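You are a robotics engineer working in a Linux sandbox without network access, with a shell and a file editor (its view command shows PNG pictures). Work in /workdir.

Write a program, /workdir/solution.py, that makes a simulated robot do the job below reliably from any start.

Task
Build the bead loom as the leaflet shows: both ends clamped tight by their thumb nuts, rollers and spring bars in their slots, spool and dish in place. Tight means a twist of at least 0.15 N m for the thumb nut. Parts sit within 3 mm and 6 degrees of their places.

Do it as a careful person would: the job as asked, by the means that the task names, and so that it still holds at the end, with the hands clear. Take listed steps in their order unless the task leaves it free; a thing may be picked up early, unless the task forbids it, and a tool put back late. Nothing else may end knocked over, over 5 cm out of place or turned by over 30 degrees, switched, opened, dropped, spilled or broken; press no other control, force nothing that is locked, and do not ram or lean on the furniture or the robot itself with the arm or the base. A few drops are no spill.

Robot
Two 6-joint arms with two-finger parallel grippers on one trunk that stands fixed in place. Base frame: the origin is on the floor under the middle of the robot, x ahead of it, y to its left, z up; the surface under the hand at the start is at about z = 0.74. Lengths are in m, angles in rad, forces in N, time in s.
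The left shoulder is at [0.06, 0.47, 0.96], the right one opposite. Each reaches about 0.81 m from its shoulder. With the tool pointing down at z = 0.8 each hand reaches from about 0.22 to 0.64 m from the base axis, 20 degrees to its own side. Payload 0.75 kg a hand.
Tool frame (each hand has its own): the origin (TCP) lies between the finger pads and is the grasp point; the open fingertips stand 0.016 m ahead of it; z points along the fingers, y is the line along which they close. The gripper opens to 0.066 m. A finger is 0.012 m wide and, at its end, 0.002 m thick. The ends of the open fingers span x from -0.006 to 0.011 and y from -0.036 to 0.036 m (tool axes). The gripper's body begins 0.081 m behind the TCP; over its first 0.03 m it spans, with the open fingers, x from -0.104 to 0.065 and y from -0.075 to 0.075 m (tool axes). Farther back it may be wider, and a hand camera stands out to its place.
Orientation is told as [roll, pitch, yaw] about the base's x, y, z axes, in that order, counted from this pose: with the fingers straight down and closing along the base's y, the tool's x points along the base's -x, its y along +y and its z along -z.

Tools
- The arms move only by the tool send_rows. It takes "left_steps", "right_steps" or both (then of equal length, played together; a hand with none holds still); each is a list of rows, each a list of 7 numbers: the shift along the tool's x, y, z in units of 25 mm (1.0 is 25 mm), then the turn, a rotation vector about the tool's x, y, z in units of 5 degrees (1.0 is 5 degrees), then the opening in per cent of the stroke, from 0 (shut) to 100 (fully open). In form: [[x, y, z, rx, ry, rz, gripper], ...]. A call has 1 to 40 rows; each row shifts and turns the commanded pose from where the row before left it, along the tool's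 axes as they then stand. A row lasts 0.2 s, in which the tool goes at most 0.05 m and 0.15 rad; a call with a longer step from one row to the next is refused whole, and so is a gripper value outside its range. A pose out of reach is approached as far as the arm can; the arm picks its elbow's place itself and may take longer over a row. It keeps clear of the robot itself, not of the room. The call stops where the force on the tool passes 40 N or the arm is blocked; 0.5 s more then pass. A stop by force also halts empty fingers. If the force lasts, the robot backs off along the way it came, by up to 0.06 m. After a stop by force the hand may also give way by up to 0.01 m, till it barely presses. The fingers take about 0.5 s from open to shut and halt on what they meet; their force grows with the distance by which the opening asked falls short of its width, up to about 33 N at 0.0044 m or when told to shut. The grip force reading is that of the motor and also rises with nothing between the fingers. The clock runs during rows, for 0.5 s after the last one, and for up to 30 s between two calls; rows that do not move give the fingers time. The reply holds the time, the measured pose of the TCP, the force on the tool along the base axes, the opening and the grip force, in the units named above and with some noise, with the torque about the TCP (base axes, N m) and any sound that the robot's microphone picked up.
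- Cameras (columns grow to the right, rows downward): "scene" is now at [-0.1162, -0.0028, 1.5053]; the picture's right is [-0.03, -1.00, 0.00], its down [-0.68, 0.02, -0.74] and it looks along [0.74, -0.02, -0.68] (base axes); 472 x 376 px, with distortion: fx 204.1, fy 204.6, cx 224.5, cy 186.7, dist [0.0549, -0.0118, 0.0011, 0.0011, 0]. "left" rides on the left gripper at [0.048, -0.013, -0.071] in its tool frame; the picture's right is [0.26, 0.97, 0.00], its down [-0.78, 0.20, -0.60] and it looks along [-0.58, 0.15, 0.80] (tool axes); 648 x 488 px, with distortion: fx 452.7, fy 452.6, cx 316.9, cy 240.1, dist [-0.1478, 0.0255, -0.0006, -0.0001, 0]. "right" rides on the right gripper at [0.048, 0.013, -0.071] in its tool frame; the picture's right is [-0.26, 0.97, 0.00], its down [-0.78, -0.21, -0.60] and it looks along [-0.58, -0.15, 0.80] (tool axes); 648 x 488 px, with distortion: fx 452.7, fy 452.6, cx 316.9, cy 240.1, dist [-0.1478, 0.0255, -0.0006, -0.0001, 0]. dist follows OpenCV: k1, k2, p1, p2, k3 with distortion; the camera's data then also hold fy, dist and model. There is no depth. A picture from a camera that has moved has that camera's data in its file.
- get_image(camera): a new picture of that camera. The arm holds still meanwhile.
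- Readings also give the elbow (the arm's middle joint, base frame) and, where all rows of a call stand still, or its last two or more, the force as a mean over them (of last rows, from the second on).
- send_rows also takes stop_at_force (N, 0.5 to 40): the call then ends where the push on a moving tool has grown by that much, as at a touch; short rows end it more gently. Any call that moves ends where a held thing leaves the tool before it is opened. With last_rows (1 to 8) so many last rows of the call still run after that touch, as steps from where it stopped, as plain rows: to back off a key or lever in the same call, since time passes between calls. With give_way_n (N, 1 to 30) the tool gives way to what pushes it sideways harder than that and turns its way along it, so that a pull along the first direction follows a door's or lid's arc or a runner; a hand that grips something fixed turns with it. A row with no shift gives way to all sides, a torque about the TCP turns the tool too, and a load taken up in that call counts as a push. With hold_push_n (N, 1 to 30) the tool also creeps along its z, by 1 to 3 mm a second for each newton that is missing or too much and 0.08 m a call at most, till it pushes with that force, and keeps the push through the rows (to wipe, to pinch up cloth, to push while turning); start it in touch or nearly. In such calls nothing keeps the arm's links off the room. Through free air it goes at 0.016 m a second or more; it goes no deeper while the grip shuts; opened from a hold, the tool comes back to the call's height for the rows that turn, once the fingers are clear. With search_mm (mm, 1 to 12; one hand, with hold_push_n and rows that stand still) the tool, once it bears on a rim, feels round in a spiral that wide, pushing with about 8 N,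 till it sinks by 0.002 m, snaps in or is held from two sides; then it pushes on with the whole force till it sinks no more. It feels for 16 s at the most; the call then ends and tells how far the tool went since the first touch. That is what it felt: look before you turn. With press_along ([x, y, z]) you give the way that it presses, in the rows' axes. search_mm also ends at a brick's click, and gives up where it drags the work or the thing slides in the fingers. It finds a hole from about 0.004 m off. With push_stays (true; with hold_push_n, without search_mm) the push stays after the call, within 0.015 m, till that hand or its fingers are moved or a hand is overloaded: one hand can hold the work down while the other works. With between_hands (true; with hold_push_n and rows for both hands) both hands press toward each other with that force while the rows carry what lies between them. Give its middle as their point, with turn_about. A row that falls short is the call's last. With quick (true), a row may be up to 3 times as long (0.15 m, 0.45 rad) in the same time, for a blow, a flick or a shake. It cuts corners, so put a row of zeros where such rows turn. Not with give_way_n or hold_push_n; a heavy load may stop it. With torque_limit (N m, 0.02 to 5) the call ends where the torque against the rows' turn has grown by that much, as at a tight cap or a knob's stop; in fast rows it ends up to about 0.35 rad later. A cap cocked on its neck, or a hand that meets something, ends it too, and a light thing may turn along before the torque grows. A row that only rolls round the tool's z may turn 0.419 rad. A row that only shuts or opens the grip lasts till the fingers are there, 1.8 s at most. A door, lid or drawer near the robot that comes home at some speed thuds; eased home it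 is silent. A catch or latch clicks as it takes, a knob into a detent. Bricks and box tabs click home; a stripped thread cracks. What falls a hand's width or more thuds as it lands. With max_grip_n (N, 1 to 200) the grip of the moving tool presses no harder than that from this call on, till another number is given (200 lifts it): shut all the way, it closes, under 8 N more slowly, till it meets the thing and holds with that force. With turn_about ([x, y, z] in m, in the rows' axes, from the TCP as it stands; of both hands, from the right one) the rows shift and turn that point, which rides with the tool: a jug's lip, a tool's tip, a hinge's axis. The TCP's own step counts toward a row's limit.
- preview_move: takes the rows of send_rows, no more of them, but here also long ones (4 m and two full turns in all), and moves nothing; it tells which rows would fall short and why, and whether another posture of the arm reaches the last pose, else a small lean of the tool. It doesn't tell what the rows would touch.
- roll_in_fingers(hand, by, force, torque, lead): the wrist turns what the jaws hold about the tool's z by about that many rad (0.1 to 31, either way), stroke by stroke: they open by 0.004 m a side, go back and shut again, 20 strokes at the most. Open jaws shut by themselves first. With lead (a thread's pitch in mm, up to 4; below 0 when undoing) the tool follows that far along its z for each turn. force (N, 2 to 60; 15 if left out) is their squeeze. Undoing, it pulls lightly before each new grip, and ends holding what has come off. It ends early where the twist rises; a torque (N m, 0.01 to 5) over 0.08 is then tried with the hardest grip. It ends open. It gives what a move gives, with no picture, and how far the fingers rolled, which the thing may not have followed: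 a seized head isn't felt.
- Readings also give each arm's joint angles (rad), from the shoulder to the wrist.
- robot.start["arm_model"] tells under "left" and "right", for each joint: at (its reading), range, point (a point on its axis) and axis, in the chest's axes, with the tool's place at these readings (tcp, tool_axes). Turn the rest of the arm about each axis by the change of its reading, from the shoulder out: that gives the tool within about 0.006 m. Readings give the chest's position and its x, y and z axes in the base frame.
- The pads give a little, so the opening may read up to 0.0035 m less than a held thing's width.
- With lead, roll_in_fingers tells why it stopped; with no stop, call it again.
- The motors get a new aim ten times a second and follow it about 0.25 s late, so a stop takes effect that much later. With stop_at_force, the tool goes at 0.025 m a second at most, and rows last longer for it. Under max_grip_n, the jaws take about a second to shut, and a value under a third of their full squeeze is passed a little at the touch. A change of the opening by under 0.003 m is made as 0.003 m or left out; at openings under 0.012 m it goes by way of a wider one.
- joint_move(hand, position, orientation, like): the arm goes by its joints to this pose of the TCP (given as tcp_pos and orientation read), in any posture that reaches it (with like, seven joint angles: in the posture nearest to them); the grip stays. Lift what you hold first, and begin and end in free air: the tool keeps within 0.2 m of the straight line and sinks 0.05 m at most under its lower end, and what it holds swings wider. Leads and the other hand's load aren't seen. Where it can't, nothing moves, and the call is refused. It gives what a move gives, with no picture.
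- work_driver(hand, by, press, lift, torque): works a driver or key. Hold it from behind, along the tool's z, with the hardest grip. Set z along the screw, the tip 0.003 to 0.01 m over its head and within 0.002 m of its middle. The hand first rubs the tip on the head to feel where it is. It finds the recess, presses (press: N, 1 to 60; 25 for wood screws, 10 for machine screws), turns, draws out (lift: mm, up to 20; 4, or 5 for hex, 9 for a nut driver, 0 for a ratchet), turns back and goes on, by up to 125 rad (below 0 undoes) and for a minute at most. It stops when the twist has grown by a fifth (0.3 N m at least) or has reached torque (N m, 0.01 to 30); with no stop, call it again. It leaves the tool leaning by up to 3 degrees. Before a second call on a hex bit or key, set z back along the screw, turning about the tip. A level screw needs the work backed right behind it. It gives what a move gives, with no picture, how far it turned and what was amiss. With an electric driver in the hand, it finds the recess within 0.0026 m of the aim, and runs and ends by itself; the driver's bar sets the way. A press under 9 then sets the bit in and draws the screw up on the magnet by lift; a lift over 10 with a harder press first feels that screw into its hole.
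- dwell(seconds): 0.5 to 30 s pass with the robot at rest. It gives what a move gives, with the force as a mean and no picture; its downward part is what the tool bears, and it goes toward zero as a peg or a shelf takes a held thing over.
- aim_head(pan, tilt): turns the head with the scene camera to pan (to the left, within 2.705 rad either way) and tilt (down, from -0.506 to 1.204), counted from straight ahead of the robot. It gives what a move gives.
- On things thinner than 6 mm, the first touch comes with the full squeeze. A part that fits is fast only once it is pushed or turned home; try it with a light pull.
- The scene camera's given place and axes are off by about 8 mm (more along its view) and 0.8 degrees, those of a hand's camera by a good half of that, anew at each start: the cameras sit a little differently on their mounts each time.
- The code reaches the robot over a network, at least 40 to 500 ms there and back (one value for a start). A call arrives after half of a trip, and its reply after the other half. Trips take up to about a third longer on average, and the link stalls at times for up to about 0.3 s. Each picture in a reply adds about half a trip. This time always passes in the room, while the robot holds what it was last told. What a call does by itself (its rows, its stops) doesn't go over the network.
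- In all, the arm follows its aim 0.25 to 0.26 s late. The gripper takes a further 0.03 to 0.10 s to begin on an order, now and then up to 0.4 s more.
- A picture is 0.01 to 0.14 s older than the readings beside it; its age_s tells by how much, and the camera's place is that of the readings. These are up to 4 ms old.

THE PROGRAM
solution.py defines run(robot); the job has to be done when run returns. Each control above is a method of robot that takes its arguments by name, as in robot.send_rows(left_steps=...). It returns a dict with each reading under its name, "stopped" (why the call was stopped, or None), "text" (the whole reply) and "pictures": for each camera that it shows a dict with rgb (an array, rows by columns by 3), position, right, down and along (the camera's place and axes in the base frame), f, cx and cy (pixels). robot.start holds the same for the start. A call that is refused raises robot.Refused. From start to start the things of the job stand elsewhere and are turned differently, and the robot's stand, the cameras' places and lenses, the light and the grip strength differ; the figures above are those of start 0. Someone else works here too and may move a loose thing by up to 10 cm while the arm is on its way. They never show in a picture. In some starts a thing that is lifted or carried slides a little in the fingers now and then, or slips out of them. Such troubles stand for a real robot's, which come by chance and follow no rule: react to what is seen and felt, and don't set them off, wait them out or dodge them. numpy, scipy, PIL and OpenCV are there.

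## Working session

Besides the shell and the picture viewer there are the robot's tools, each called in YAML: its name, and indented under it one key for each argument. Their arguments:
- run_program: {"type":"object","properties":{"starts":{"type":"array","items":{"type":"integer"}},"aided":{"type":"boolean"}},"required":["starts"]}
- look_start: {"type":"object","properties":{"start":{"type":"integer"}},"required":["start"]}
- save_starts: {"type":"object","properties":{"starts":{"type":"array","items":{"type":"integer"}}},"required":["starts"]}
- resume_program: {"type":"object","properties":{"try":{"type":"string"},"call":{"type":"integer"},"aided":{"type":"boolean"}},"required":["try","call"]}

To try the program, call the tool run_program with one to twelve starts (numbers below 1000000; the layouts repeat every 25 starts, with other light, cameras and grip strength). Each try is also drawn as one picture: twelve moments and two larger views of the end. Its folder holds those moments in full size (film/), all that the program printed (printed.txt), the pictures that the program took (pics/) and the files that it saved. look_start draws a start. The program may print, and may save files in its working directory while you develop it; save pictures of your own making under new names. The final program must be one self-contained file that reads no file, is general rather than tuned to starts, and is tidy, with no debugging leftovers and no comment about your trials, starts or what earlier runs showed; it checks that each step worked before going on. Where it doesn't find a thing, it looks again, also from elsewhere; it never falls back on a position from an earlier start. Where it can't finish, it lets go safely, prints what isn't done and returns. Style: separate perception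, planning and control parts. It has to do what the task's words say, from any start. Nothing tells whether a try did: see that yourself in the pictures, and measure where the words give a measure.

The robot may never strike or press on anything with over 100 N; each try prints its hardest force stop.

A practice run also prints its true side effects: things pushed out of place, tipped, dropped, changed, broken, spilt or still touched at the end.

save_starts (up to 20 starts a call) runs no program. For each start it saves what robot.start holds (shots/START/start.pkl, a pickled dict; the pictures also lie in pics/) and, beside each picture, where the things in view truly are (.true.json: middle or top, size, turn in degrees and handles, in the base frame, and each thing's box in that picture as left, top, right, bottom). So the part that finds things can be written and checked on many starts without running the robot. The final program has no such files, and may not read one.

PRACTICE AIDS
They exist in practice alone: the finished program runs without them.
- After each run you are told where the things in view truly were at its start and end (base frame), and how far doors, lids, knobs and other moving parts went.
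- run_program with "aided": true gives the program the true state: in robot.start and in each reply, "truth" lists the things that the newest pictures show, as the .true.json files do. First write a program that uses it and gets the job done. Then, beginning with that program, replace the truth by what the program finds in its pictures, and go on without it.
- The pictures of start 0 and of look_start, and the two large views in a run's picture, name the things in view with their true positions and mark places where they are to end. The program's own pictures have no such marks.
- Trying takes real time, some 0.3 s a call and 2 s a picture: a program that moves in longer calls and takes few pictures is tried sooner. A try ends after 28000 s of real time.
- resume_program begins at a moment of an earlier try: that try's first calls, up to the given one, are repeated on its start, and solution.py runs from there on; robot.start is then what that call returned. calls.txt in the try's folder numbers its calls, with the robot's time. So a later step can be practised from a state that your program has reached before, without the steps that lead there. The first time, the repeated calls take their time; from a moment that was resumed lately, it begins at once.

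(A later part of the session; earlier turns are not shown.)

resume_program:
  try: "013_start2"
  call: 189

```text
start 2: the program ran to its end; ended at 474 s after 19 calls; force stops 0; side effects: loom nut is still touched; picture: runs/015_start2/film.png
truly, at the start (base frame, m): bead loom board middle [0.452, 0.047, 0.763], turned -22.0 degrees; bead loom end middle [0.375, 0.254, 0.771], turned -34.0 degrees; warp roller middle [0.603, 0.355, 0.756], turned -93.0 degrees; spring bar middle [0.601, 0.317, 0.755], turned -93.0 degrees; bead loom end middle [0.419, -0.149, 0.771], turned 3.0 degrees; warp roller middle [0.599, 0.279, 0.756], turned -93.0 degrees; spring bar middle [0.597, 0.241, 0.755], turned -93.0 degrees; bead dish middle [0.652, -0.363, 0.751], turned -71.0 degrees; warp spool middle [0.631, -0.155, 0.757], turned -97.0 degrees; thumb nut middle [0.551, -0.117, 0.747], turned -84.0 degrees; thumb nut middle [0.584, -0.278, 0.747], turned -128.0 degrees; roller rest middle [0.6, 0.297, 0.752], turned -93.0 degrees; bead loom leaflet middle [0.776, 0.082, 0.873], turned -92.0 degrees
truly, at the end (base frame, m): bead loom board middle [0.396, 0.042, 0.763], turned 36.0 degrees; bead loom end middle [0.313, -0.018, 0.791], turned -145.0 degrees; warp roller middle [0.603, 0.355, 0.756], turned -93.0 degrees; spring bar middle [0.601, 0.317, 0.755], turned -93.0 degrees; bead loom end middle [0.478, 0.102, 0.792], turned 36.0 degrees; warp roller middle [0.599, 0.279, 0.756], turned -93.0 degrees; spring bar middle [0.597, 0.241, 0.755], turned -93.0 degrees; bead dish middle [0.652, -0.363, 0.751], turned -71.0 degrees; warp spool middle [0.631, -0.155, 0.757], turned -97.0 degrees; thumb nut middle [0.551, -0.117, 0.747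], turned -84.0 degrees; thumb nut middle [0.344, 0.005, 0.777], turned -110.0 degrees; roller rest middle [0.6, 0.297, 0.752], turned -93.0 degrees; bead loom leaflet middle [0.776, 0.082, 0.873], turned -92.0 degrees
190 332s rel -0.1759281088472644
191 334s 0.8359624693008483 0.8255955973947793
192 345s None [346.2    3.38 792.85] lag 7.3 [0.09, -0.01, 0.02] [-2.3, -4.3, 3.8] 0.0254 10.0
194 358s None [347.42   3.39 792.87] lag 14.5 [-0.35, 0.15, 0.07] [2.3, 3.1, 6.6] 0.0254 10.6
195 370s None [346.21   2.97 790.76] lag 9.3 [-0.22, -0.04, 0.09] [2.8, 2.8, 5.0] 0.0254 10.0
196 382s None [348.2    2.97 791.66] lag 1.4 [0.2, -0.15, 0.06] [-6.0, -10.8, 0.9] 0.0254 9.8
198 393s None [346.     2.35 787.87] lag 10.4 [0.11, -0.18, 0.06] [1.7, -0.1, 1.0] 0.0254 9.7
199 404s None [346.89   2.75 788.46] lag 10.3 [0.05, -0.17, 0.1] [-0.8, -1.7, 2.1] 0.0254 9.2
200 415s None [348.     2.66 789.67] lag 17.0 [-0.05, -0.12, 0.11] [0.7, 0.4, 2.7] 0.0254 9.9
202 428s None [347.4    2.46 788.08] lag 11.3 [0.09, -0.21, 0.09] [-1.8, -4.5, 2.6] 0.0254 9.7
203 439s None [346.22   2.05 786.89] lag 6.8 [0.05, 0.02, 0.01] [0.9, 0.7, 2.3] 0.0254 9.9
204 451s None [347.7    2.55 787.08] lag 16.3 [-0.29, 0.22, 0.05] [6.3, 9.0, 5.0] 0.0254 9.3
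206 462s None [348.1    2.97 788.78] lag 7.1 [0.13, -0.04, 0.07] [1.4, -0.1, 4.3] 0.0254 10.4
207 473s None [349.69   2.77 789.68] lag 11.8 [0.01, 0.03, 0.09] [-0.3, -3.4, 2.4] 0.0254 10.0
```

```bash
cd /workdir; ls; ls dev; wc -l src/*; cat src/1_geometry.py src/2_models.py
```

```text
dev
pics
runs
shots
solution.py
src
start0
an1.py
an10.py
an11.py
an12.py
an13.py
an14.py
an2.py
an3.py
an4.py
an5.py
an6.py
an7.py
an8.py
an9.py
base.py
dry.py
e1.py
e2.py
e3.py
e4.py
e5.py
e6.py
geo.py
hooks.py
kin.py
layouts.py
lib.py
m1.py
m2.py
m3.py
mk.py
mont.py
plot.py
show.py
  139 src/1_geometry.py
  299 src/2_models.py
  511 src/3_perception.py
  293 src/4_planning.py
  137 src/5_control.py
  209 src/6_task.py
 1588 total
"""Builds the bead loom with two arms and their hand cameras.

The file has five parts: geometry, models of the things, perception, planning and control.
Poses are 4 x 4 matrices in metres; the drawings of the parts are in millimetres.
"""
import copy
import functools
import itertools

import cv2
import numpy as np
from scipy.optimize import least_squares
from scipy.spatial import ConvexHull
from scipy.spatial.transform import Rotation

# ---------------------------------------------------------------------------------------------
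# Geometry
# ---------------------------------------------------------------------------------------------

MM = 1e-3
DEG = np.pi / 180
X, Y, Z = np.eye(3)
HANDS = ("left", "right")
TABLE = 0.74
TOOL_DOWN = np.diag([-1.0, 1.0, -1.0])


def pose(rotation=None, place=(0, 0, 0)):
    result = np.eye(4)
    if rotation is not None:
        result[:3, :3] = rotation
    result[:3, 3] = place
    return result


def shift(x, y, z):
    return pose(None, (x, y, z))


def turn(vector):
    return cv2.Rodrigues(np.array(vector, float))[0]


def spin(vector):
    return pose(turn(vector))


def turn_vector(rotation):
    return Rotation.from_matrix(rotation[:3, :3]).as_rotvec()


def level(x, y, z, yaw=0.0):
    return pose(turn(yaw * Z), (x, y, z))


def inverse(frame):
    return pose(frame[:3, :3].T, -frame[:3, :3].T @ frame[:3, 3])


def carry(frame, points):
    return np.asarray(points, float) @ frame[:3, :3].T + frame[:3, 3]


def nudge(frame, step):
    """The frame shifted by step[:3] and turned about its own origin by step[3:], in outer axes."""
    return pose(turn(step[3:]) @ frame[:3, :3], frame[:3, 3] + step[:3])


def offset(start, end):
    """The step that nudges start onto end."""
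    return np.r_[end[:3, 3] - start[:3, 3], turn_vector(end[:3, :3] @ start[:3, :3].T)]


def raised(frame, height):
    return shift(0, 0, height) @ frame


def unit(vectors):
    return vectors / (np.linalg.norm(vectors, axis=-1, keepdims=True) + 1e-12)


def wrap(angle):
    return (angle + np.pi) % (2 * np.pi) - np.pi


def yaw_of(frame):
    return np.arctan2(frame[1, 0], frame[0, 0])


def distance(first, second):
    """Horizontal distance between two frames."""
    return np.linalg.norm(first[:2, 3] - second[:2, 3])


class Kinematics:
    """One arm: waist, shoulder, elbow, forearm roll, wrist pitch and wrist roll."""

    UPPER, FORE, WRIST = 0.3059, 0.3, 0.1997

    def __init__(self, hand):
        self.shoulder = np.array([0.06, 0.47 if hand == "left" else -0.47, 0.96])

    def chain(self, joints):
        """The tool's pose, and each joint's axis and place."""
        rotation, place = np.eye(3), self.shoulder
        axes, places = [], []
        lengths = (0, self.UPPER, self.FORE, 0, self.WRIST, 0)
        for angle, axis, length in zip(joints, (Z, Y, Y, Z, Y, Z), lengths):
            axes.append(rotation @ axis)
            places.append(place)
            rotation = rotation @ turn(angle * axis)
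            place = place + length * rotation[:, 2]
        return pose(rotation, place), np.array(axes), np.array(places)

    def forward(self, joints):
        return self.chain(joints)[0]

    def jacobian(self, joints, point=None):
        tool, axes, places = self.chain(joints)
        point = tool[:3, 3] if point is None else point
        return np.vstack([np.cross(axes, point - places).T, axes.T])

    def solve(self, tools):
        """Joint angles for one tool pose or many; the elbow is straight where they are out of reach."""
        along, side = tools[..., :3, 2], tools[..., :3, 1]
        wrist = tools[..., :3, 3] - self.WRIST * along - self.shoulder
        waist = np.arctan2(wrist[..., 1], wrist[..., 0])
        cosine = ((wrist ** 2).sum(-1) - self.UPPER ** 2 - self.FORE ** 2) / (2 * self.UPPER * self.FORE)
        elbow = np.arccos(np.clip(cosine, -1, 1))
        shoulder = (np.arctan2(np.hypot(wrist[..., 0], wrist[..., 1]), wrist[..., 2])
                    - np.arctan2(self.FORE * np.sin(elbow), self.UPPER + self.FORE * np.cos(elbow)))
        slope = shoulder + elbow
        across = np.stack([-np.sin(waist), np.cos(waist), 0 * waist], -1)
        forearm = np.stack([np.cos(waist) * np.sin(slope), np.sin(waist) * np.sin(slope), np.cos(slope)], -1)
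        hinge = unit(np.cross(forearm, along))
        twist = np.arctan2((np.cross(across, hinge) * forearm).sum(-1), (across * hinge).sum(-1))
        pitch = np.arccos(np.clip((forearm * along).sum(-1), -1, 1))
        roll = np.arctan2((np.cross(hinge, side) * along).sum(-1), (hinge * side).sum(-1))
        return np.stack([waist, shoulder, elbow, twist, pitch, roll], -1)


# ---------------------------------------------------------------------------------------------
# Models: drawings of the parts and of the gripper
# ---------------------------------------------------------------------------------------------

OUT, IN, UP, DOWN = (1, 0), (-1, 0), (0, 1), (0, -1)
RACK_SLOTS = (-57, -19, 19, 57)


class Shape:
    """Edges to match in pictures, convex solids that hide and collide, and their paint."""

    def __init__(self, spacing):
        self.spacing = spacing
        self.edges, self.limbs, self.corners, self.planes, self.paints = [], [], [], [], []

    def steps(self, length, least=1):
        count = max(least, round(abs(length) / self.spacing))
        return (np.arange(count) + 0.5) / count

    def edge(self, start, end, first, second):
        """A straight edge between two faces with these normals."""
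        start, end = np.array(start, float), np.array(end, float)
        for share in self.steps(np.linalg.norm(end - start)):
            self.edges.append(np.r_[(start + share * (end - start)) * MM, unit(end - start), first, second])

    def ring(self, radius, height, first, second, centre=(0, 0)):
        """A round edge; the normals of its faces are given as (outward, upward)."""
        for angle in 2 * np.pi * self.steps(2 * np.pi * radius, 12):
            out = np.array([np.cos(angle), np.sin(angle), 0])
            self.edges.append(np.r_[(np.r_[centre, height] + radius * out) * MM, np.cross(Z, out),
                                    first[0] * out + first[1] * Z, second[0] * out + second[1] * Z])

    def solid(self, paint, points):
        hull = ConvexHull(np.array(points, float) * MM)
        self.corners.append(hull.points[hull.vertices])
        self.planes.append(np.unique(hull.equations.round(6), axis=0))
        self.paints.append(paint)

    def box(self, paint, xs, ys, zs):
        self.solid(paint, list(itertools.product(xs, ys, zs)))

    def cylinder(self, paint, radius, low, high, centre=(0, 0), outline=1.0):
        """An upright cylinder; outline is the density of the samples on its sides."""
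        self.solid(paint, [(centre[0] + radius * np.cos(a), centre[1] + radius * np.sin(a), z)
                           for a in np.arange(16) * np.pi / 8 for z in (low, high)])
        for share in self.steps(outline * (high - low)) if outline else ():
            self.limbs.append(np.r_[centre, low + share * (high - low), radius] * MM)

    def slab(self, paint, half_x, half_y, height, corner, lower_edges=True):
        self.box(paint, (-half_x, half_x), (-half_y, half_y), (0, height - 1.2))
        for side in (1, -1):
            for z, normal in [(height, Z), (0, -Z)][:1 + lower_edges]:
                x, y = half_x - corner, half_y - corner
                self.edge((-x, side * half_y, z), (x, side * half_y, z), side * Y, normal)
                self.edge((side * half_x, -y, z), (side * half_x, y, z), side * X, normal)

    def cheeks(self, paint, posts, foot, inner, outer):
        """Two slotted walls. Each post is (left, right, top, height of the floor to its right)."""
        bevel, profile = 1.9, [(posts[0][0], foot)]
        pieces = []
        for (left, right, top, floor), following in zip(posts, posts[1:] + [None]):
            cap = [(left, top - bevel), (left + bevel, top), (right - bevel, top), (right, top - bevel)]
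            profile += cap + [(right, floor)]
            pieces.append(cap + [(left, foot - 1), (right, foot - 1)])
            if following and following[0] > right:
                profile.append((following[0], floor))
                pieces.append(list(itertools.product((right, following[0]), (foot - 1, floor))))
        profile = np.array([p for p, before in zip(profile, [None] + profile) if p != before])
        along = unit(np.diff(profile, axis=0))
        normals = np.c_[-along[:, 1], 0 * along[:, 0], along[:, 0]]
        for side in (1, -1):
            for y, facing in ((side * outer, side * Y), (side * inner, -side * Y)):
                for start, end, normal in zip(profile, profile[1:], normals):
                    self.edge((start[0], y, start[1]), (end[0], y, end[1]), normal, facing)
            for (x, z), first, second in zip(profile[1:], normals, normals[1:]):
                self.edge((x, side * outer, z), (x, side * inner, z), first, second)
            self.edge((posts[0][0], side * inner, foot), (posts[-1][1], side * inner, foot), -side * Y, -side * Y)
            for piece in pieces:
                self.solid(paint, [(x, side * y, z) for x, z in piece for y in (inner, outer)])

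    def finish(self, rotation=np.eye(3)):
        """Closes the drawing and turns it as a whole."""
        self.axis = rotation @ Z
        self.edges = (np.reshape(self.edges, (-1, 4, 3)) @ rotation.T).reshape(-1, 12)
        self.limbs = np.reshape(self.limbs, (-1, 4)) @ pose(rotation).T
        self.corners = [corners @ rotation.T for corners in self.corners]
        most = max(len(planes) for planes in self.planes)
        self.planes = np.array([np.resize(planes, (most, 4)) for planes in self.planes]) @ pose(rotation).T
        self.hull = np.vstack(self.corners)
        self.middle = (self.hull.min(0) + self.hull.max(0)) / 2
        self.radius = np.linalg.norm(self.hull - self.middle, axis=1).max()
        self.sample_skin()
        self.probes = np.vstack([self.hull, self.edges[::2, :3], self.skin[:120]])
        return self

    def sample_skin(self, count=400):
        triangles, paints = [], []
        for corners, paint in zip(self.corners, self.paints):
            faces = corners[ConvexHull(corners).simplices]
            triangles += list(faces)
            paints += [paint] * len(faces)
        triangles, chance = np.array(triangles), np.random.default_rng(0)
        normals = np.cross(triangles[:, 1] - triangles[:, 0], triangles[:, 2] - triangles[:, 0])
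        areas = np.linalg.norm(normals, axis=1)
        picks = chance.choice(len(areas), count, p=areas / areas.sum())
        points = (chance.dirichlet([1, 1, 1], count)[:, :, None] * triangles[picks]).sum(1)
        outside = self.gap(points) > -0.1 * MM
        self.skin, self.skin_normals = points[outside], unit(normals[picks][outside])
        self.skin_paints = np.array(paints)[picks][outside]

    def gap(self, points):
        """A lower bound on the distance of each point from the solids; negative inside."""
        return (np.tensordot(points, self.planes[..., :3], (-1, -1)) + self.planes[..., 3]).max(-1).min(-1)

    def hides(self, points, eye, grown=-0.2 * MM):
        near = np.tensordot(points, self.planes[..., :3], (-1, -1)) + self.planes[..., 3] - grown
        far = self.planes[..., :3] @ eye + self.planes[..., 3] - grown
        crossing = near / (near - far + 1e-15)
        enters = np.where((near > 0) & (far <= 0), crossing, 0).max(-1)
        leaves = np.where((near <= 0) & (far > 0), crossing, 1).min(-1)
        return ((enters < leaves) & ~((near > 0) & (far > 0)).any(-1)).any(-1)

    def contour(self, eye):
        """Points and directions of the edges that can be seen from eye."""
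        points, along, first, second = np.split(self.edges, 4, axis=1)
        sight = unit(eye - points)
        facing = np.maximum((sight * first).sum(1), (sight * second).sum(1)) > 0.02
        points, along = [points[facing]], [along[facing]]
        centres, radii = self.limbs[:, :3], self.limbs[:, 3:]
        across = np.cross(self.axis, eye - centres)
        cosine = radii / (np.linalg.norm(across, axis=1, keepdims=True) + 1e-9)
        across, sine = unit(across), np.sqrt(np.maximum(0, 1 - cosine ** 2))
        for side in (1, -1):
            rim = centres + radii * (cosine * np.cross(across, self.axis) + side * sine * across)
            points.append(rim[cosine[:, 0] < 1])
            along.append(np.tile(self.axis, (len(points[-1]), 1)))
        points, along = np.vstack(points), np.vstack(along)
        free = ~self.hides(points, eye)
        return points[free], along[free]


def draw_board():
    shape = Shape(5.0)
    shape.slab("walnut", 168, 60, 20, 8, lower_edges=False)
    pins = [((64, 0), 42.2, "brass"), ((-64, 0), 42.2, "brass"), ((124, 0), 28.9, "brass"),
            ((-124, 0), 28.9, "brass"), ((0, 36), 46.2, "brass")]
    for centre, top, paint in pins:
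        shape.cylinder(paint, 2.75, 20, top - 0.5, centre, outline=2)
        shape.ring(2.1, top, UP, UP, centre)
        shape.ring(2.75, 20, OUT, OUT, centre)
    shape.ring(25.3, 19, IN, IN, (0, -26))
    return shape.finish()


def draw_end():
    shape = Shape(3.0)
    shape.slab("beech", 56, 28.95, 9.5, 3)
    for x in (-38, 22):
        shape.ring(3.2, 8.5, IN, UP, (x, 0))
    posts = [(-1.75, 6.65, 62.7, 52.65), (13.5, 26, 62.7, 37.6), (26, 37.7, 39.5, 25.5), (46.6, 55.1, 39.5, 9.5)]
    shape.cheeks("beech", posts, 9.5, 21.15, 28.8)
    return shape.finish()


def draw_rack():
    shape = Shape(4.0)
    shape.slab("card", 78, 34, 6, 4, lower_edges=False)
    posts = []
    for x in RACK_SLOTS:
        posts += [(x - 19, x - 4.5, 24, 12), (x + 4.5, x + 19, 24, 22.1 if x < RACK_SLOTS[-1] else 6)]
    shape.cheeks("card", posts, 6, 21.05, 28.85)
    return shape.finish()


def draw_nut():
    shape = Shape(1.5)
    shape.cylinder("brass", 12.85, 5.6, 13.4)
    shape.cylinder("brass", 8, 0, 5.6, outline=0)
    shape.ring(12.5, 14, OUT, UP)
    shape.ring(12.85, 5.6, OUT, DOWN)
    shape.ring(3.28, 14, IN, UP)
    shape.ring(3.28, 0, IN, DOWN)
    return shape.finish()


def draw_spool():
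    shape = Shape(1.5)
    shape.cylinder("yarn", 13.4, 3, 31)
    for side in (1, -1):
        shape.cylinder("beech", 14, 17 + 14 * side, 17 + 16.3 * side)
        shape.ring(14, 17 + 16.3 * side, OUT, (0, side))
        shape.ring(14, 17 + 14.2 * side, OUT, OUT)
        shape.ring(13.5, 17 + 12.3 * side, OUT, OUT)
        shape.ring(3.3, 17 + 16.2 * side, IN, (0, side))
    return shape.finish()


def draw_dish():
    shape = Shape(2.5)
    shape.cylinder("china", 24.9, 0, 21.4)
    shape.ring(25, 21.4, OUT, UP)
    shape.ring(21.8, 22, IN, UP)
    shape.ring(24.9, 0.6, OUT, DOWN)
    return shape.finish()


def draw_rod(paint, body, shoulder, neck, knob, start, end):
    """A roller or a spring bar along x: radii of body, neck and knobs, and where they meet."""
    shape = Shape(1.5)
    shape.cylinder(paint, body, -shoulder, shoulder)
    for side in (1, -1):
        shape.cylinder(paint, neck, side * shoulder, side * start)
        shape.cylinder(paint, knob, side * start, side * end)
        shape.ring(body, side * shoulder, OUT, (0, side))
        shape.ring(knob, side * start, OUT, (0, -side))
        shape.ring(knob, side * end, OUT, (0, side))
    return shape.finish(turn(np.pi / 2 * Y))


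def finger_section(side, opening, depth):
    """The four corners of a finger at that depth behind its tip."""
    xs = (8.7 + 0.204 * depth, -1.1 - 0.363 * depth)
    ys = (0.102 * depth - 0.15, 2.15 + 0.426 * depth)
    return [np.array([x, side * (opening / 2 + y), 16 - depth]) for x in xs for y in ys]


@functools.lru_cache(None)
def draw_fingers(opening):
    """The fingers in the tool's frame."""
    shape = Shape(1.5)
    for side in (1, -1):
        section = functools.partial(finger_section, side, opening)
        shape.solid("black", section(0) + section(54))
        knuckle = [(x, side * (opening / 2 + y), z) for x in (-26, 27) for y in (7, 27) for z in (-50, -80)]
        shape.solid("black", section(54) + knuckle)
        shape.edge(section(0)[0], section(0)[2], -side * Y, -side * Y)
        shape.edge(section(0)[2], section(40)[2], -side * Y, -side * Y)
        shape.edge(section(0)[1], section(25)[1], X, X)
    return shape.finish()


def fingers(width):
    return draw_fingers(round(width / MM))


def draw_housing():
    shape = Shape(1.0)
    shape.box("black", (-32, 32), (-76, 76), (-125, -79))
    shape.box("black", (30, 66), (-26, 26), (-100, -64))
    shape.box("black", (-105, -30), (-26, 26), (-160, -92))
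    return shape.finish()


SHAPES = {"board": draw_board(), "end": draw_end(), "rack": draw_rack(), "nut": draw_nut(),
          "spool": draw_spool(), "dish": draw_dish(),
          "roller": draw_rod("teal", 8, 19.6, 4, 8.8, 30, 38.2),
          "bar": draw_rod("steel", 5.4, 19.1, 3, 5.6, 31.3, 33.9)}
HOUSING = draw_housing()
RODS = ("roller", "bar")
PARTS = {"end": 2, "nut": 2, "roller": 2, "bar": 2, "dish": 1, "spool": 1}
FULL_OPENING = 0.066


class Thing:
    """A thing, resting with its origin at a known height; seat is set once it sits in its place."""

    def __init__(self, kind, frame, height):
        self.kind, self.shape, self.frame, self.height = kind, SHAPES[kind], frame, height
        self.seat = None

    @property
    def middle(self):
        return carry(self.frame, self.shape.middle)


class Seat:
    """A part's place on its host, or with no host on the table; entry is how far above it they meet."""

    def __init__(self, kind, host, frame, entry):
        self.kind, self.host, self.local, self.entry = kind, host, frame, entry

    @property
    def frame(self):
        return self.host.frame @ self.local if self.host else self.local


def seats_on(host):
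    """The places that a board or an end offers."""
    if host.kind == "end":
        return [Seat("roller", host, level(42.15 * MM, 0, 29.5 * MM, np.pi / 2), 13 * MM),
                Seat("bar", host, level(10.1 * MM, 0, 55.65 * MM, np.pi / 2), 10 * MM)]
    seats = [Seat("dish", host, shift(0, -26 * MM, 14.5 * MM), 5.5 * MM),
             Seat("spool", host, shift(0, 36 * MM, 20 * MM), 26.2 * MM)]
    for yaw in (0, np.pi):
        seats += [Seat("end", host, spin(yaw * Z) @ shift(102 * MM, 0, 20 * MM), 22.2 * MM),
                  Seat("nut", host, spin(yaw * Z) @ shift(64 * MM, 0, 29.5 * MM), 12.7 * MM)]
    return seats
```

```bash
cd /workdir; cat src/3_perception.py
```

```text
# ---------------------------------------------------------------------------------------------
# Perception: pictures, model fitting and the calibration of the arms
# ---------------------------------------------------------------------------------------------

# Warmth and greenness of each paint as against the table, and their spreads.
PAINTS = {"table": (0.0, 0.0, 0.11, 0.06), "walnut": (0.88, -0.015, 0.3, 0.05),
          "beech": (0.85, 0.045, 0.33, 0.055), "card": (0.6, 0.015, 0.2, 0.06),
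          "brass": (1.25, 0.32, 0.6, 0.19), "yarn": (0.72, -1.0, 0.45, 0.75),
          "china": (0.31, 0.005, 0.18, 0.05), "teal": (-0.58, 0.36, 0.42, 0.2),
          "steel": (0.25, -0.005, 0.17, 0.07)}
MARGIN = np.array([30, 22])


class View:
    """An undistorted picture of a hand camera."""

    def __init__(self, picture):
        height, width = picture["rgb"].shape[:2]
        self.focal = picture["f"]
        self.size = np.array([width, height]) + 2 * MARGIN
        self.centre = np.array([picture["cx"], picture["cy"]]) + MARGIN
        lens = np.array([[picture["f"], 0, picture["cx"]], [0, picture["fy"], picture["cy"]], [0, 0, 1]])
        ideal = np.array([[self.focal, 0, self.centre[0]], [0, self.focal, self.centre[1]], [0, 0, 1]])
        columns, rows = cv2.initUndistortRectifyMap(lens, np.array(picture["dist"], float), None, ideal,
                                                    tuple(map(int, self.size)), cv2.CV_32FC1)
        rgb = cv2.remap(picture["rgb"], columns, rows, cv2.INTER_CUBIC, borderMode=cv2.BORDER_REPLICATE)
        self.image = cv2.GaussianBlur(rgb.astype(np.float32), (0, 0), 0.6)
        inside = (columns > 2) & (columns < width - 3) & (rows > 2) & (rows < height - 3)
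        self.covered = np.pad(inside[3:-3, 3:-3], 3)
        self.clear = self.covered
        red, green, blue = np.moveaxis(np.log(cv2.GaussianBlur(self.image, (0, 0), 0.9) + 2), 2, 0)
        self.warmth, self.greenness = red - blue, green - (red + blue) / 2
        left, _, right = np.linalg.svd(np.array([picture["right"], picture["down"], picture["along"]]).T)
        self.told = self.camera = pose(left @ right, picture["position"])
        self.hand = self.joints = self.tool = self.gripper = None
        self.tint, self.maps = (0.0, 0.0), {}

    def place(self, calibration, gripper):
        """Works out where the camera truly was, and masks the fingers."""
        self.tool, self.gripper = calibration.tool(self.joints), gripper
        self.camera = self.tool @ calibration.mount
        self.clear = self.covered & ~self.silhouette(gripper, self.tool, 4)

    def silhouette(self, shape, frame, grown):
        mask = np.zeros(self.covered.shape, np.uint8)
        for corners in shape.corners:
            points = carry(inverse(self.camera) @ frame, corners)
            if points[:, 2].min() < 4 * MM:
                points = np.linspace(points[:, None], points[None], 12).reshape(-1, 3)
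                points = points[points[:, 2] > 4 * MM]
            if len(points) > 2:
                pixels = self.focal * points[:, :2] / points[:, 2:] + self.centre
                cv2.fillConvexPoly(mask, cv2.convexHull(pixels.astype(np.int32)), 1)
        return cv2.dilate(mask, np.ones((2 * grown + 1,) * 2, np.uint8)) > 0

    def table_tint(self):
        """The table's colour in this camera: bluer than the grey fingers."""
        light = self.image.mean(2)
        grey = np.median(self.warmth[self.covered & (light < np.percentile(light, 15))])
        table = self.clear & (light > 70) & (np.abs(self.warmth - grey + 0.23) < 0.12)
        if table.mean() < 0.03:
            return grey - 0.21, 0.02
        return np.median(self.warmth[table]), np.median(self.greenness[table])

    def paint(self, name):
        """How well each pixel matches a paint, from 0 to 1."""
        if name not in self.maps:
            warm, green, warm_spread, green_spread = PAINTS[name]
            off = (((self.warmth - self.tint[0] - warm) / warm_spread) ** 2
                   + ((self.greenness - self.tint[1] - green) / green_spread) ** 2)
            self.maps[name] = (1 / (1 + off ** 3)).astype(np.float32)
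        return self.maps[name]

    def pixels(self, points):
        seen = carry(inverse(self.camera), points)
        return self.focal * seen[..., :2] / np.maximum(seen[..., 2:], 1e-4) + self.centre

    def ground(self, pixels, height):
        """Where the lines of sight through these pixels meet a level plane."""
        flat = (np.asarray(pixels, float) - self.centre) / self.focal
        rays = np.concatenate([flat, np.ones(flat.shape[:-1] + (1,))], -1) @ self.camera[:3, :3].T
        return self.camera[:3, 3] + rays * (height - self.camera[2, 3]) / np.minimum(rays[..., 2:], -1e-3)

    def look_up(self, layer, pixels):
        index = np.clip(np.round(pixels), 0, self.size - 1).astype(int)
        return layer[index[..., 1], index[..., 0]]

    def find_edges(self, pixels, normals, reach, paint):
        """For each pixel the offset along its normal of the likeliest edge, and its strength."""
        steps = np.arange(-reach - 3, reach + 3.01, 0.5)

        def profile(layer, sideways):
            grid = (pixels + sideways * normals[:, ::-1] * [1, -1])[:, None] + steps[:, None] * normals[:, None]
            return cv2.remap(layer, grid.astype(np.float32), None, cv2.INTER_LINEAR,
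                             borderMode=cv2.BORDER_REPLICATE)

        colours = sum(profile(self.image, sideways) for sideways in (-1.5, 0, 1.5)) / 3
        change = colours[:, 2:] - colours[:, :-2]
        light = change.mean(2, keepdims=True)
        strength = cv2.GaussianBlur(np.sqrt((light ** 2).sum(2) + 2 * ((change - light) ** 2).sum(2)), (5, 1), 1)
        before, here, after = strength[:, 2:-4], strength[:, 3:-3], strength[:, 4:-2]
        painted = profile(paint, 0)
        sides = painted[:, :-8], painted[:, 8:]
        liking = 0.4 + 0.3 * np.maximum(*sides) + 0.6 * np.abs(sides[0] - sides[1])
        steps = steps[4:-4]
        merit = ((here >= before) & (here > after)) * np.sqrt(here) * liking * np.exp(-(steps / reach) ** 2)
        best = np.arange(len(pixels)), merit.argmax(1)
        curve = np.minimum(before[best] - 2 * here[best] + after[best], -1e-6)
        found = merit[best] > 0
        return found * (steps[best[1]] + 0.25 * (before[best] - after[best]) / curve), found * here[best]


class Guess:
    """An expected pose with its spread: three shifts and three turns along the given axes."""

    def __init__(self, frame, shifts, turns, axes=None):
        self.frame = frame
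        self.spread = np.r_[np.broadcast_to(shifts, 3), np.broadcast_to(turns, 3)]
        self.axes = np.kron(np.eye(2), np.eye(3) if axes is None else axes)
        self.information = self.axes @ np.diag(self.spread ** -2) @ self.axes.T


def resting(frame, sideways, yaw, slack=1.0):
    """A guess for a thing that rests on something level."""
    return Guess(frame, (sideways, sideways, 0.5 * MM * slack), (0.25 * DEG * slack, 0.25 * DEG * slack, yaw))


class Match:
    """A fitted pose: the share of edges that agree, of paint that agrees, and of the thing in sight."""

    def __init__(self, frame, edges=0.0, paint=0.0, sight=0.0, information=None):
        self.frame, self.edges, self.paint, self.sight, self.information = frame, edges, paint, sight, information
        self.merit = edges * min(1.0, 0.2 + 1.3 * paint) * min(1.0, sight / 0.5) ** 0.25


def edge_weight(count):
    """Each edge point is good to 0.3 px, but many of them are worth no more than forty."""
    return 11 * 40 / max(40, count)


class Fitter:
    """Fits one shape in one view. Blockers are (shape, pose) pairs that may stand in front of it."""

    def __init__(self, view, shape, blockers=(), held=False):
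        self.view, self.shape = view, shape
        self.blockers = list(blockers) + [(view.gripper, view.tool)] * held
        self.mask = view.covered if held else view.clear
        paints = set(shape.skin_paints) & set(PAINTS)
        self.paint = np.max([view.paint(name) for name in paints] or [np.ones_like(view.warmth)], 0)
        self.chance = np.random.default_rng(0)

    def in_sight(self, points):
        free = self.view.look_up(self.mask, self.view.pixels(points))
        eye = self.view.camera[:3, 3]
        for shape, frame in self.blockers:
            middle, rays = carry(frame, shape.middle) - eye, unit(points - eye)
            near = free & (np.linalg.norm(np.cross(rays, middle), axis=1) < shape.radius)
            if near.any():
                back = inverse(frame)
                free[near] = ~shape.hides(carry(back, points[near]), carry(back, eye))
        return free

    def outline(self, frame):
        """The edge points in sight, their pixels and normals, and their share of all that face the camera."""
        points, along = self.shape.contour(carry(inverse(frame), self.view.camera[:3, 3]))
        free = self.in_sight(carry(frame, points))
        points, along = points[free], along[free]
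        pixels = self.view.pixels(carry(frame, points))
        normals = unit(self.view.pixels(carry(frame, points + 1e-4 * along)) - pixels)[:, ::-1] * [-1, 1]
        return points, pixels, normals, free.mean()

    def slopes(self, points, normals, pivot):
        """How the points' pixels move along the normals as the thing shifts and turns about a pivot."""
        seen = carry(inverse(self.view.camera), points)
        slope = np.c_[normals, -(normals * seen[:, :2]).sum(1) / seen[:, 2]] * self.view.focal / seen[:, 2:]
        slope = slope @ self.view.camera[:3, :3].T
        return np.c_[slope, np.cross(points - pivot, slope)]

    def doubt(self, frame, point):
        """How far off a fit in this view may leave the thing near a point."""
        points, _, normals, _ = self.outline(frame)
        slopes = self.slopes(carry(frame, points), normals, point)
        information = slopes.T @ slopes * edge_weight(len(points)) / 16
        variances = np.diag(np.linalg.inv(information + resting(frame, 5 * MM, 3 * DEG, 2).information))
        return np.sqrt(variances @ [1, 1, 0.3, 0, 0, 0.04 ** 2])

    def refine(self, frame, guess, reaches):
        """Robust Gauss-Newton on the edges, searched within a shrinking reach in pixels."""
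        for reach in reaches:
            points, pixels, normals, sight = self.outline(frame)
            if len(points) < 15:
                return Match(frame)
            offsets, strength = self.view.find_edges(pixels, normals, reach, self.paint)
            targets, trust = pixels + offsets[:, None] * normals, np.clip((strength - 2) / 5, 0, 1)
            for _ in range(4):
                errors = ((targets - self.view.pixels(carry(frame, points))) * normals).sum(1)
                weights = trust / (1 + (errors / (0.3 * reach)) ** 2) ** 2 * edge_weight(len(points))
                slopes = self.slopes(carry(frame, points), normals, frame[:3, 3])
                information = slopes.T @ (slopes * weights[:, None])
                pull = slopes.T @ (weights * errors) + guess.information @ offset(frame, guess.frame)
                frame = nudge(frame, np.linalg.solve(information + guess.information, pull))
        return Match(frame, np.mean(trust * (np.abs(errors) < 1.2)), self.painted(frame), sight, information)

    def painted(self, frame):
        """The share of the visible skin that has its own paint."""
        skin, paints = carry(frame, self.shape.skin), self.shape.skin_paints
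        free = self.in_sight(skin) & ~self.shape.hides(self.shape.skin, carry(inverse(frame), self.view.camera[:3, 3]))
        shares = [self.view.look_up(self.view.paint(name), self.view.pixels(skin[free & (paints == name)]))
                  for name in set(paints) & set(PAINTS)]
        return float(np.concatenate(shares).mean()) if shares and free.any() else 1.0

    def rough(self, guess, count):
        """The few distinct poses that cover most of the paint, from samples that close in on them."""
        view, skin = self.view, self.shape.skin[:200]
        evidence = cv2.GaussianBlur((1.3 * self.paint - 0.7 * view.paint("table") - 0.3) * view.clear, (0, 0), 1.5)
        eye = view.camera[:3, 3]

        def cover(moves):
            turns = (Rotation.from_rotvec(moves[:, 3:]).as_matrix() @ guess.frame[:3, :3]).swapaxes(1, 2)
            points = skin @ turns + (guess.frame[:3, 3] + moves[:, :3])[:, None]
            rays = points - eye
            areas = np.abs((self.shape.skin_normals[:200] @ turns * rays).sum(2)) / (rays ** 2).sum(2) ** 1.5
            return points, areas

        whole = cover(np.zeros((1, 6)))[1].sum()
        steps = self.chance.normal(size=(800, 6))
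        scales = np.minimum(1, np.r_[[self.shape.radius] * 3, [1] * 3] / guess.spread)
        for scale in (0.5, 0.35, 0.25, 0.15, 0.1, 0.06, 0):
            moves = (steps * guess.spread) @ guess.axes.T
            points, areas = cover(moves)
            merit = (view.look_up(evidence, view.pixels(points)) * areas).sum(1) / whole - 0.01 * (steps ** 2).sum(1)
            best = []
            while len(best) < count and merit.max() > -np.inf:
                best.append(merit.argmax())
                apart = np.linalg.norm(points[:, :20] - points[best[-1], :20], axis=2).mean(1)
                merit[apart < 0.2 * self.shape.radius] = -np.inf
            kept = np.repeat(steps[best], 80, 0)
            noise = self.chance.normal(size=kept.shape) * self.chance.uniform(0.2, 1.2, (len(kept), 1))
            steps = np.vstack([steps[best], kept + scale * scales * noise])
        return [nudge(guess.frame, moves[index]) for index in best]

    def match(self, guess, tries=4, enough=0.7):
        """The best fit near a guess."""
        span = guess.spread[:3].max() + guess.spread[3:].max() * self.shape.radius * 0.3
        size = self.view.focal / np.linalg.norm(guess.frame[:3, 3] - self.view.camera[:3, 3])
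        widest = size * min(1.5 * span, 0.2 * self.shape.radius)
        reaches = [reach for reach in (24, 18, 13, 9) if reach < widest] + [6, 4, 3, 2, 2]
        best = self.refine(guess.frame, guess, reaches)
        if best.merit < enough and tries:
            for frame in self.rough(guess, tries):
                best = max(best, self.refine(frame, guess, reaches), key=lambda match: match.merit)
        for _ in range(2 * tries):
            if not 0.1 < best.merit < enough:
                break
            most = np.r_[[0.04 * self.shape.radius + MM] * 3, [3 * DEG] * 3]
            jolt = guess.axes @ (np.minimum(guess.spread, most) * self.chance.normal(size=6))
            again = self.refine(nudge(best.frame, jolt), guess, reaches[-7:])
            best = max(best, again, key=lambda match: match.merit)
        return best


def find_mount(view, told):
    """The camera's place on the gripper, from the outline of the open fingers; None if unclear."""
    view.camera = told
    fitter, guess = Fitter(view, fingers(FULL_OPENING)), Guess(np.eye(4), 6 * MM, 0.4 * DEG)
    for _ in range(30):
        match = fitter.refine(shift(*fitter.chance.normal(0, 4 * MM, 3)), guess, (30, 20, 12, 8, 5, 3, 2))
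        if match.edges > 0.9:
            return inverse(match.frame) @ told
    return None


class Calibration:
    """Where one arm's tool and camera truly are, given what its motors read."""

    # Joint offsets, shift and tilt of the shoulder, shift and turn of the camera.
    SPREAD = np.r_[[1.1 * DEG] * 3, [3 * DEG] * 3, [4 * MM] * 3, [0.15 * DEG] * 2, [0.3 * MM] * 3, [0.2 * DEG] * 3]

    def __init__(self, hand, mount):
        self.kinematics = Kinematics(hand)
        self.first_mount = mount
        self.assume(np.zeros(len(self.SPREAD)))

    def assume(self, scaled):
        self.scaled, values = scaled, scaled * self.SPREAD
        self.offsets, shoulder = values[:6], shift(*self.kinematics.shoulder)
        self.base = nudge(shoulder, np.r_[values[6:11], 0]) @ inverse(shoulder)
        self.mount = nudge(self.first_mount, values[11:])

    def remount(self, mount):
        self.first_mount = mount
        self.assume(self.scaled)

    def tool(self, joints):
        return self.base @ self.kinematics.forward(joints + self.offsets)

    def joints(self, tools):
        return self.kinematics.solve(inverse(self.base) @ tools) - self.offsets


class Sighting:
    """A free fit of a thing that lay level at a known height; equal keys mean it lay unmoved."""

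    def __init__(self, view, match, key, height):
        self.hand, self.joints, self.key, self.height = view.hand, view.joints, key, height
        self.frame, self.seen = match.frame, inverse(view.camera) @ match.frame
        lever = np.eye(6)
        lever[:3, 3:] = np.cross(np.eye(3), match.frame[:3, 3] - view.camera[:3, 3]).T
        wobble = lever @ np.diag(np.square([0.2 * MM] * 3 + [0.07 * DEG] * 3)) @ lever.T
        self.weight = np.linalg.cholesky(np.linalg.inv(np.linalg.inv(match.information) + wobble)).T


def calibrate(calibrations, sightings):
    """Adjusts the calibrations till the sightings agree; returns the sightings' misfits."""
    keys = {sighting.key: sighting.frame for sighting in sightings}
    count = len(Calibration.SPREAD)

    def misfits(values):
        for index, hand in enumerate(HANDS):
            calibrations[hand].assume(values[count * index:][:count].copy())
        places = dict(zip(keys, values[2 * count:].reshape(-1, 3) * [MM, MM, DEG]))
        errors = [values[:2 * count]]
        for sighting in sightings:
            arm, (x, y, yaw) = calibrations[sighting.hand], places[sighting.key]
            error = sighting.weight @ offset(level(x, y, sighting.height, yaw),
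                                             arm.tool(sighting.joints) @ arm.mount @ sighting.seen)
            errors.append(error / (1 + error @ error / 40) ** 0.35)
        return np.concatenate(errors)

    start = [calibrations[hand].scaled for hand in HANDS]
    start += [np.r_[frame[:2, 3] / MM, yaw_of(frame) / DEG] for frame in keys.values()]
    solution = least_squares(misfits, np.concatenate(start), method="lm")
    return np.linalg.norm(misfits(solution.x)[2 * count:].reshape(-1, 6), axis=1)


def blobs(view, mask, height, least_area):
    """The middles, on a level plane, of the patches of a mask that cover at least that area."""
    mask = cv2.morphologyEx(mask.astype(np.uint8), cv2.MORPH_OPEN, np.ones((3, 3), np.uint8))
    _, labels, stats, _ = cv2.connectedComponentsWithStats(mask)
    found = []
    for label in np.flatnonzero(stats[1:, cv2.CC_STAT_AREA] > 40) + 1:
        places = view.ground(np.argwhere(labels == label)[:, ::-1], height)
        ranges = np.linalg.norm(places - view.camera[:3, 3], axis=1)
        near = (ranges < 0.6) & (np.abs(places[:, 1]) < 0.62) & (places[:, 0] > 0.12)
        places, areas = places[near], (ranges[near] / view.focal) ** 2
        if areas.sum() > least_area:
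            found.append((areas.sum(), np.average(places, 0, areas)))
    return [middle for _, middle in sorted(found, key=lambda blob: -blob[0])]


class Clutter:
    """A map of the table: where it was seen bare, and where something unknown stands on it."""

    CELL, ORIGIN, CELLS = 0.01, np.array([0.1, -0.7]), (100, 140)

    def __init__(self):
        grid = np.indices(self.CELLS).transpose(1, 2, 0) * self.CELL + self.ORIGIN
        self.points = np.dstack([grid, np.full(self.CELLS, TABLE)])
        self.bare, self.covered = np.zeros(self.CELLS, bool), np.zeros(self.CELLS, bool)
        self.distances = 0.66 - grid[..., 0]

    def learn(self, views, things):
        for view in views:
            unexplained = view.clear.copy()
            for thing in things:
                unexplained &= ~view.silhouette(thing.shape, thing.frame, 8)
            pixels = view.pixels(self.points)
            seen = view.look_up(unexplained, pixels)
            table = view.look_up(cv2.blur(view.paint("table"), (5, 5)), pixels)
            self.bare |= seen & (table > 0.5)
            self.covered |= seen & (table < 0.1)
        unknown = cv2.morphologyEx((self.covered & ~self.bare).astype(np.uint8), cv2.MORPH_OPEN, np.ones((3, 3), np.uint8))
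        unknown[self.points[..., 0] < 0.3] = 0
        outside, inside = (cv2.distanceTransform(mask, cv2.DIST_L2, 5) for mask in (1 - unknown, unknown))
        self.distances = np.minimum(outside - inside - 0.5, 30) * self.CELL

    def gap(self, points):
        """The distance from unknown things, which are taken to lean away like the leaflet."""
        index = np.clip(np.round((points[..., :2] - self.ORIGIN) / self.CELL), 0, np.subtract(self.CELLS, 1))
        return self.distances[index[..., 0].astype(int), index[..., 1].astype(int)] + 0.3 * (points[..., 2] - TABLE)


# The paint that shows each kind up, how high it lies, and the least area worth a fit.
SIGNS = {"board": ("walnut", 0.02, 8e-3), "rack": ("teal", 0.016, 1.5e-4), "end": ("beech", 0.02, 1.5e-3),
         "nut": ("brass", 0.01, 1.5e-4), "spool": ("yarn", 0.017, 1e-4), "dish": ("china", 0.014, 5e-4),
         "roller": ("teal", 0.009, 2e-4), "bar": ("steel", 0.006, 1e-4)}
# The least merit of a fit that counts.
GOOD = {"board": 0.6, "rack": 0.42, "end": 0.5, "nut": 0.5, "spool": 0.5, "dish": 0.5, "roller": 0.45, "bar": 0.45}
# The ways in which each kind can lie on the table.
RESTS = {"roller": [shift(0, 0, 9 * MM)], "bar": [shift(0, 0, 5.8 * MM)]}


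class World:
    """What is known of the things, and how pictures update it."""

    def __init__(self):
        self.things, self.lost, self.seats, self.clutter = [], [], [], Clutter()

    def all(self, kind):
        return [thing for thing in self.things if thing.kind == kind]

    @property
    def board(self):
        return self.all("board")[0]

    def lose(self, thing):
        self.lost.append([thing] + self.riders(thing))
        self.things = [other for other in self.things if other not in self.lost[-1]]

    def add(self, kind, frame, height=TABLE):
        for group in self.lost:
            if group[0].kind == kind:
                self.lost.remove(group)
                self.things += group
                self.move(group[0], frame)
                group[0].height = height
                return group[0]
        thing = Thing(kind, frame, height)
        self.things.append(thing)
        if kind in ("board", "end"):
            self.seats += seats_on(thing)
        return thing

    def riders(self, host):
        """The things that sit on this one, directly or not."""
        direct = [thing for thing in self.things if thing.seat and thing.seat.host is host]
        return direct + [rider for thing in direct for rider in self.riders(thing)]

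    def move(self, thing, frame):
        change = frame @ inverse(thing.frame)
        for moved in [thing] + self.riders(thing):
            moved.frame = change @ moved.frame

    def missing(self, kind):
        return PARTS.get(kind, 1) - len(self.all(kind))

    def fitter(self, view, kind, thing=None, held=False):
        others = [(other.shape, other.frame) for other in self.things if other is not thing]
        return Fitter(view, SHAPES[kind], others, held)

    def track(self, view, thing, sideways=2 * MM, yaw=2 * DEG, slack=1.5):
        """Refits a resting thing near its last pose; True if it is seen there."""
        guess = resting(raised(levelled(thing), thing.height - thing.frame[2, 3]), sideways, yaw, slack)
        match = self.fitter(view, thing.kind, thing).match(guess, enough=GOOD[thing.kind] + 0.15)
        if match.merit < GOOD[thing.kind]:
            return False
        self.move(thing, match.frame)
        return True

    def track_held(self, view, thing, slack=1.0):
        """Refits a thing between the fingers; True if it is seen there."""
        guess = Guess(thing.frame, slack * np.array([1.5, 0.5, 1.5]) * MM, slack * np.array([1, 2.5, 1]) * DEG,
                      view.tool[:3, :3])
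        match = self.fitter(view, thing.kind, thing, held=True).match(guess, enough=GOOD[thing.kind])
        if match.merit < GOOD[thing.kind] - 0.1:
            return False
        thing.frame = match.frame
        return True

    def discover(self, view, kind, slack=1.5):
        """Looks all over a view for things of a kind that lie on the table and aren't known yet."""
        paint, height, area = SIGNS[kind]
        mask = (view.paint(paint) > 0.5) & view.clear
        for thing in self.things:
            mask &= ~view.silhouette(thing.shape, thing.frame, 5)
        shape, fitter, matches = SHAPES[kind], self.fitter(view, kind), []
        yaw = 0.01 if kind in ("nut", "spool", "dish") else np.pi
        middles = [middle for middle in blobs(view, mask, TABLE + height, area) if on_table(view, shape, middle)]
        for middle, rest in itertools.product(middles[:5], RESTS.get(kind, [np.eye(4)])):
            frame = level(*(middle - carry(rest, shape.middle))[:2], TABLE) @ rest
            guess = resting(frame, min(0.4 * shape.radius, 0.04), yaw, slack)
            matches.append((fitter.match(guess, tries=3 if yaw < 1 else 6, enough=0.8), frame[2, 3]))
            if kind in ("board", "end"):
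                about = resting(matches[-1][0].frame @ spin(np.pi * Z), 5 * MM, 3 * DEG, slack)
                matches.append((fitter.match(about, tries=0), frame[2, 3]))
        for match, height in sorted(matches, key=lambda entry: -entry[0].merit):
            apart = all(distance(match.frame, other.frame) > shape.radius for other in self.all(kind))
            if self.missing(kind) and apart and match.merit > GOOD[kind] and match.sight > 0.6:
                self.add(kind, match.frame, height)

    def read_rack(self, view):
        """Finds the rods that lie in the rack's slots."""
        for rack, x in itertools.product(self.all("rack"), RACK_SLOTS):
            for kind, height in (("roller", 16 * MM), ("bar", 15 * MM)):
                frame = rack.frame @ level(x * MM, 0, height, np.pi / 2)
                taken = any(distance(frame, rod.frame) < 0.015 for rod in self.things if rod.kind in RODS)
                if self.missing(kind) and not taken:
                    match = self.fitter(view, kind).match(resting(frame, 1.5 * MM, 1.5 * DEG), tries=2, enough=0.6)
                    if match.merit > GOOD[kind] and match.paint > 0.3 and match.sight > 0.6:
                        self.add(kind, match.frame, TABLE + height)


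def levelled(thing):
    """The pose of a resting thing without the slight tilt that a fit leaves."""
    rotation = thing.frame[:3, :3]
    if thing.kind in RODS:
        return level(*thing.frame[:3, 3], yaw_of(thing.frame))
    upmost = np.abs(rotation[2]).argmax()
    error = np.cross(rotation[:, upmost] * np.sign(rotation[2, upmost]), Z)
    return pose(turn(error) @ rotation, thing.frame[:3, 3]) if np.linalg.norm(error) < 4 * DEG else thing.frame


def on_table(view, shape, middle):
    """Whether bare table shows around a thing, as it doesn't around a drawing in the leaflet."""
    angles = np.arange(36) * 10 * DEG
    ring = middle * [1, 1, 0] + TABLE * Z
    pixels = view.pixels(ring + 1.2 * shape.radius * np.c_[np.cos(angles), np.sin(angles), 0 * angles])
    clear = view.look_up(view.clear, pixels)
    return clear.sum() > 5 and view.look_up(view.paint("table"), pixels[clear]).mean() > 0.2
```

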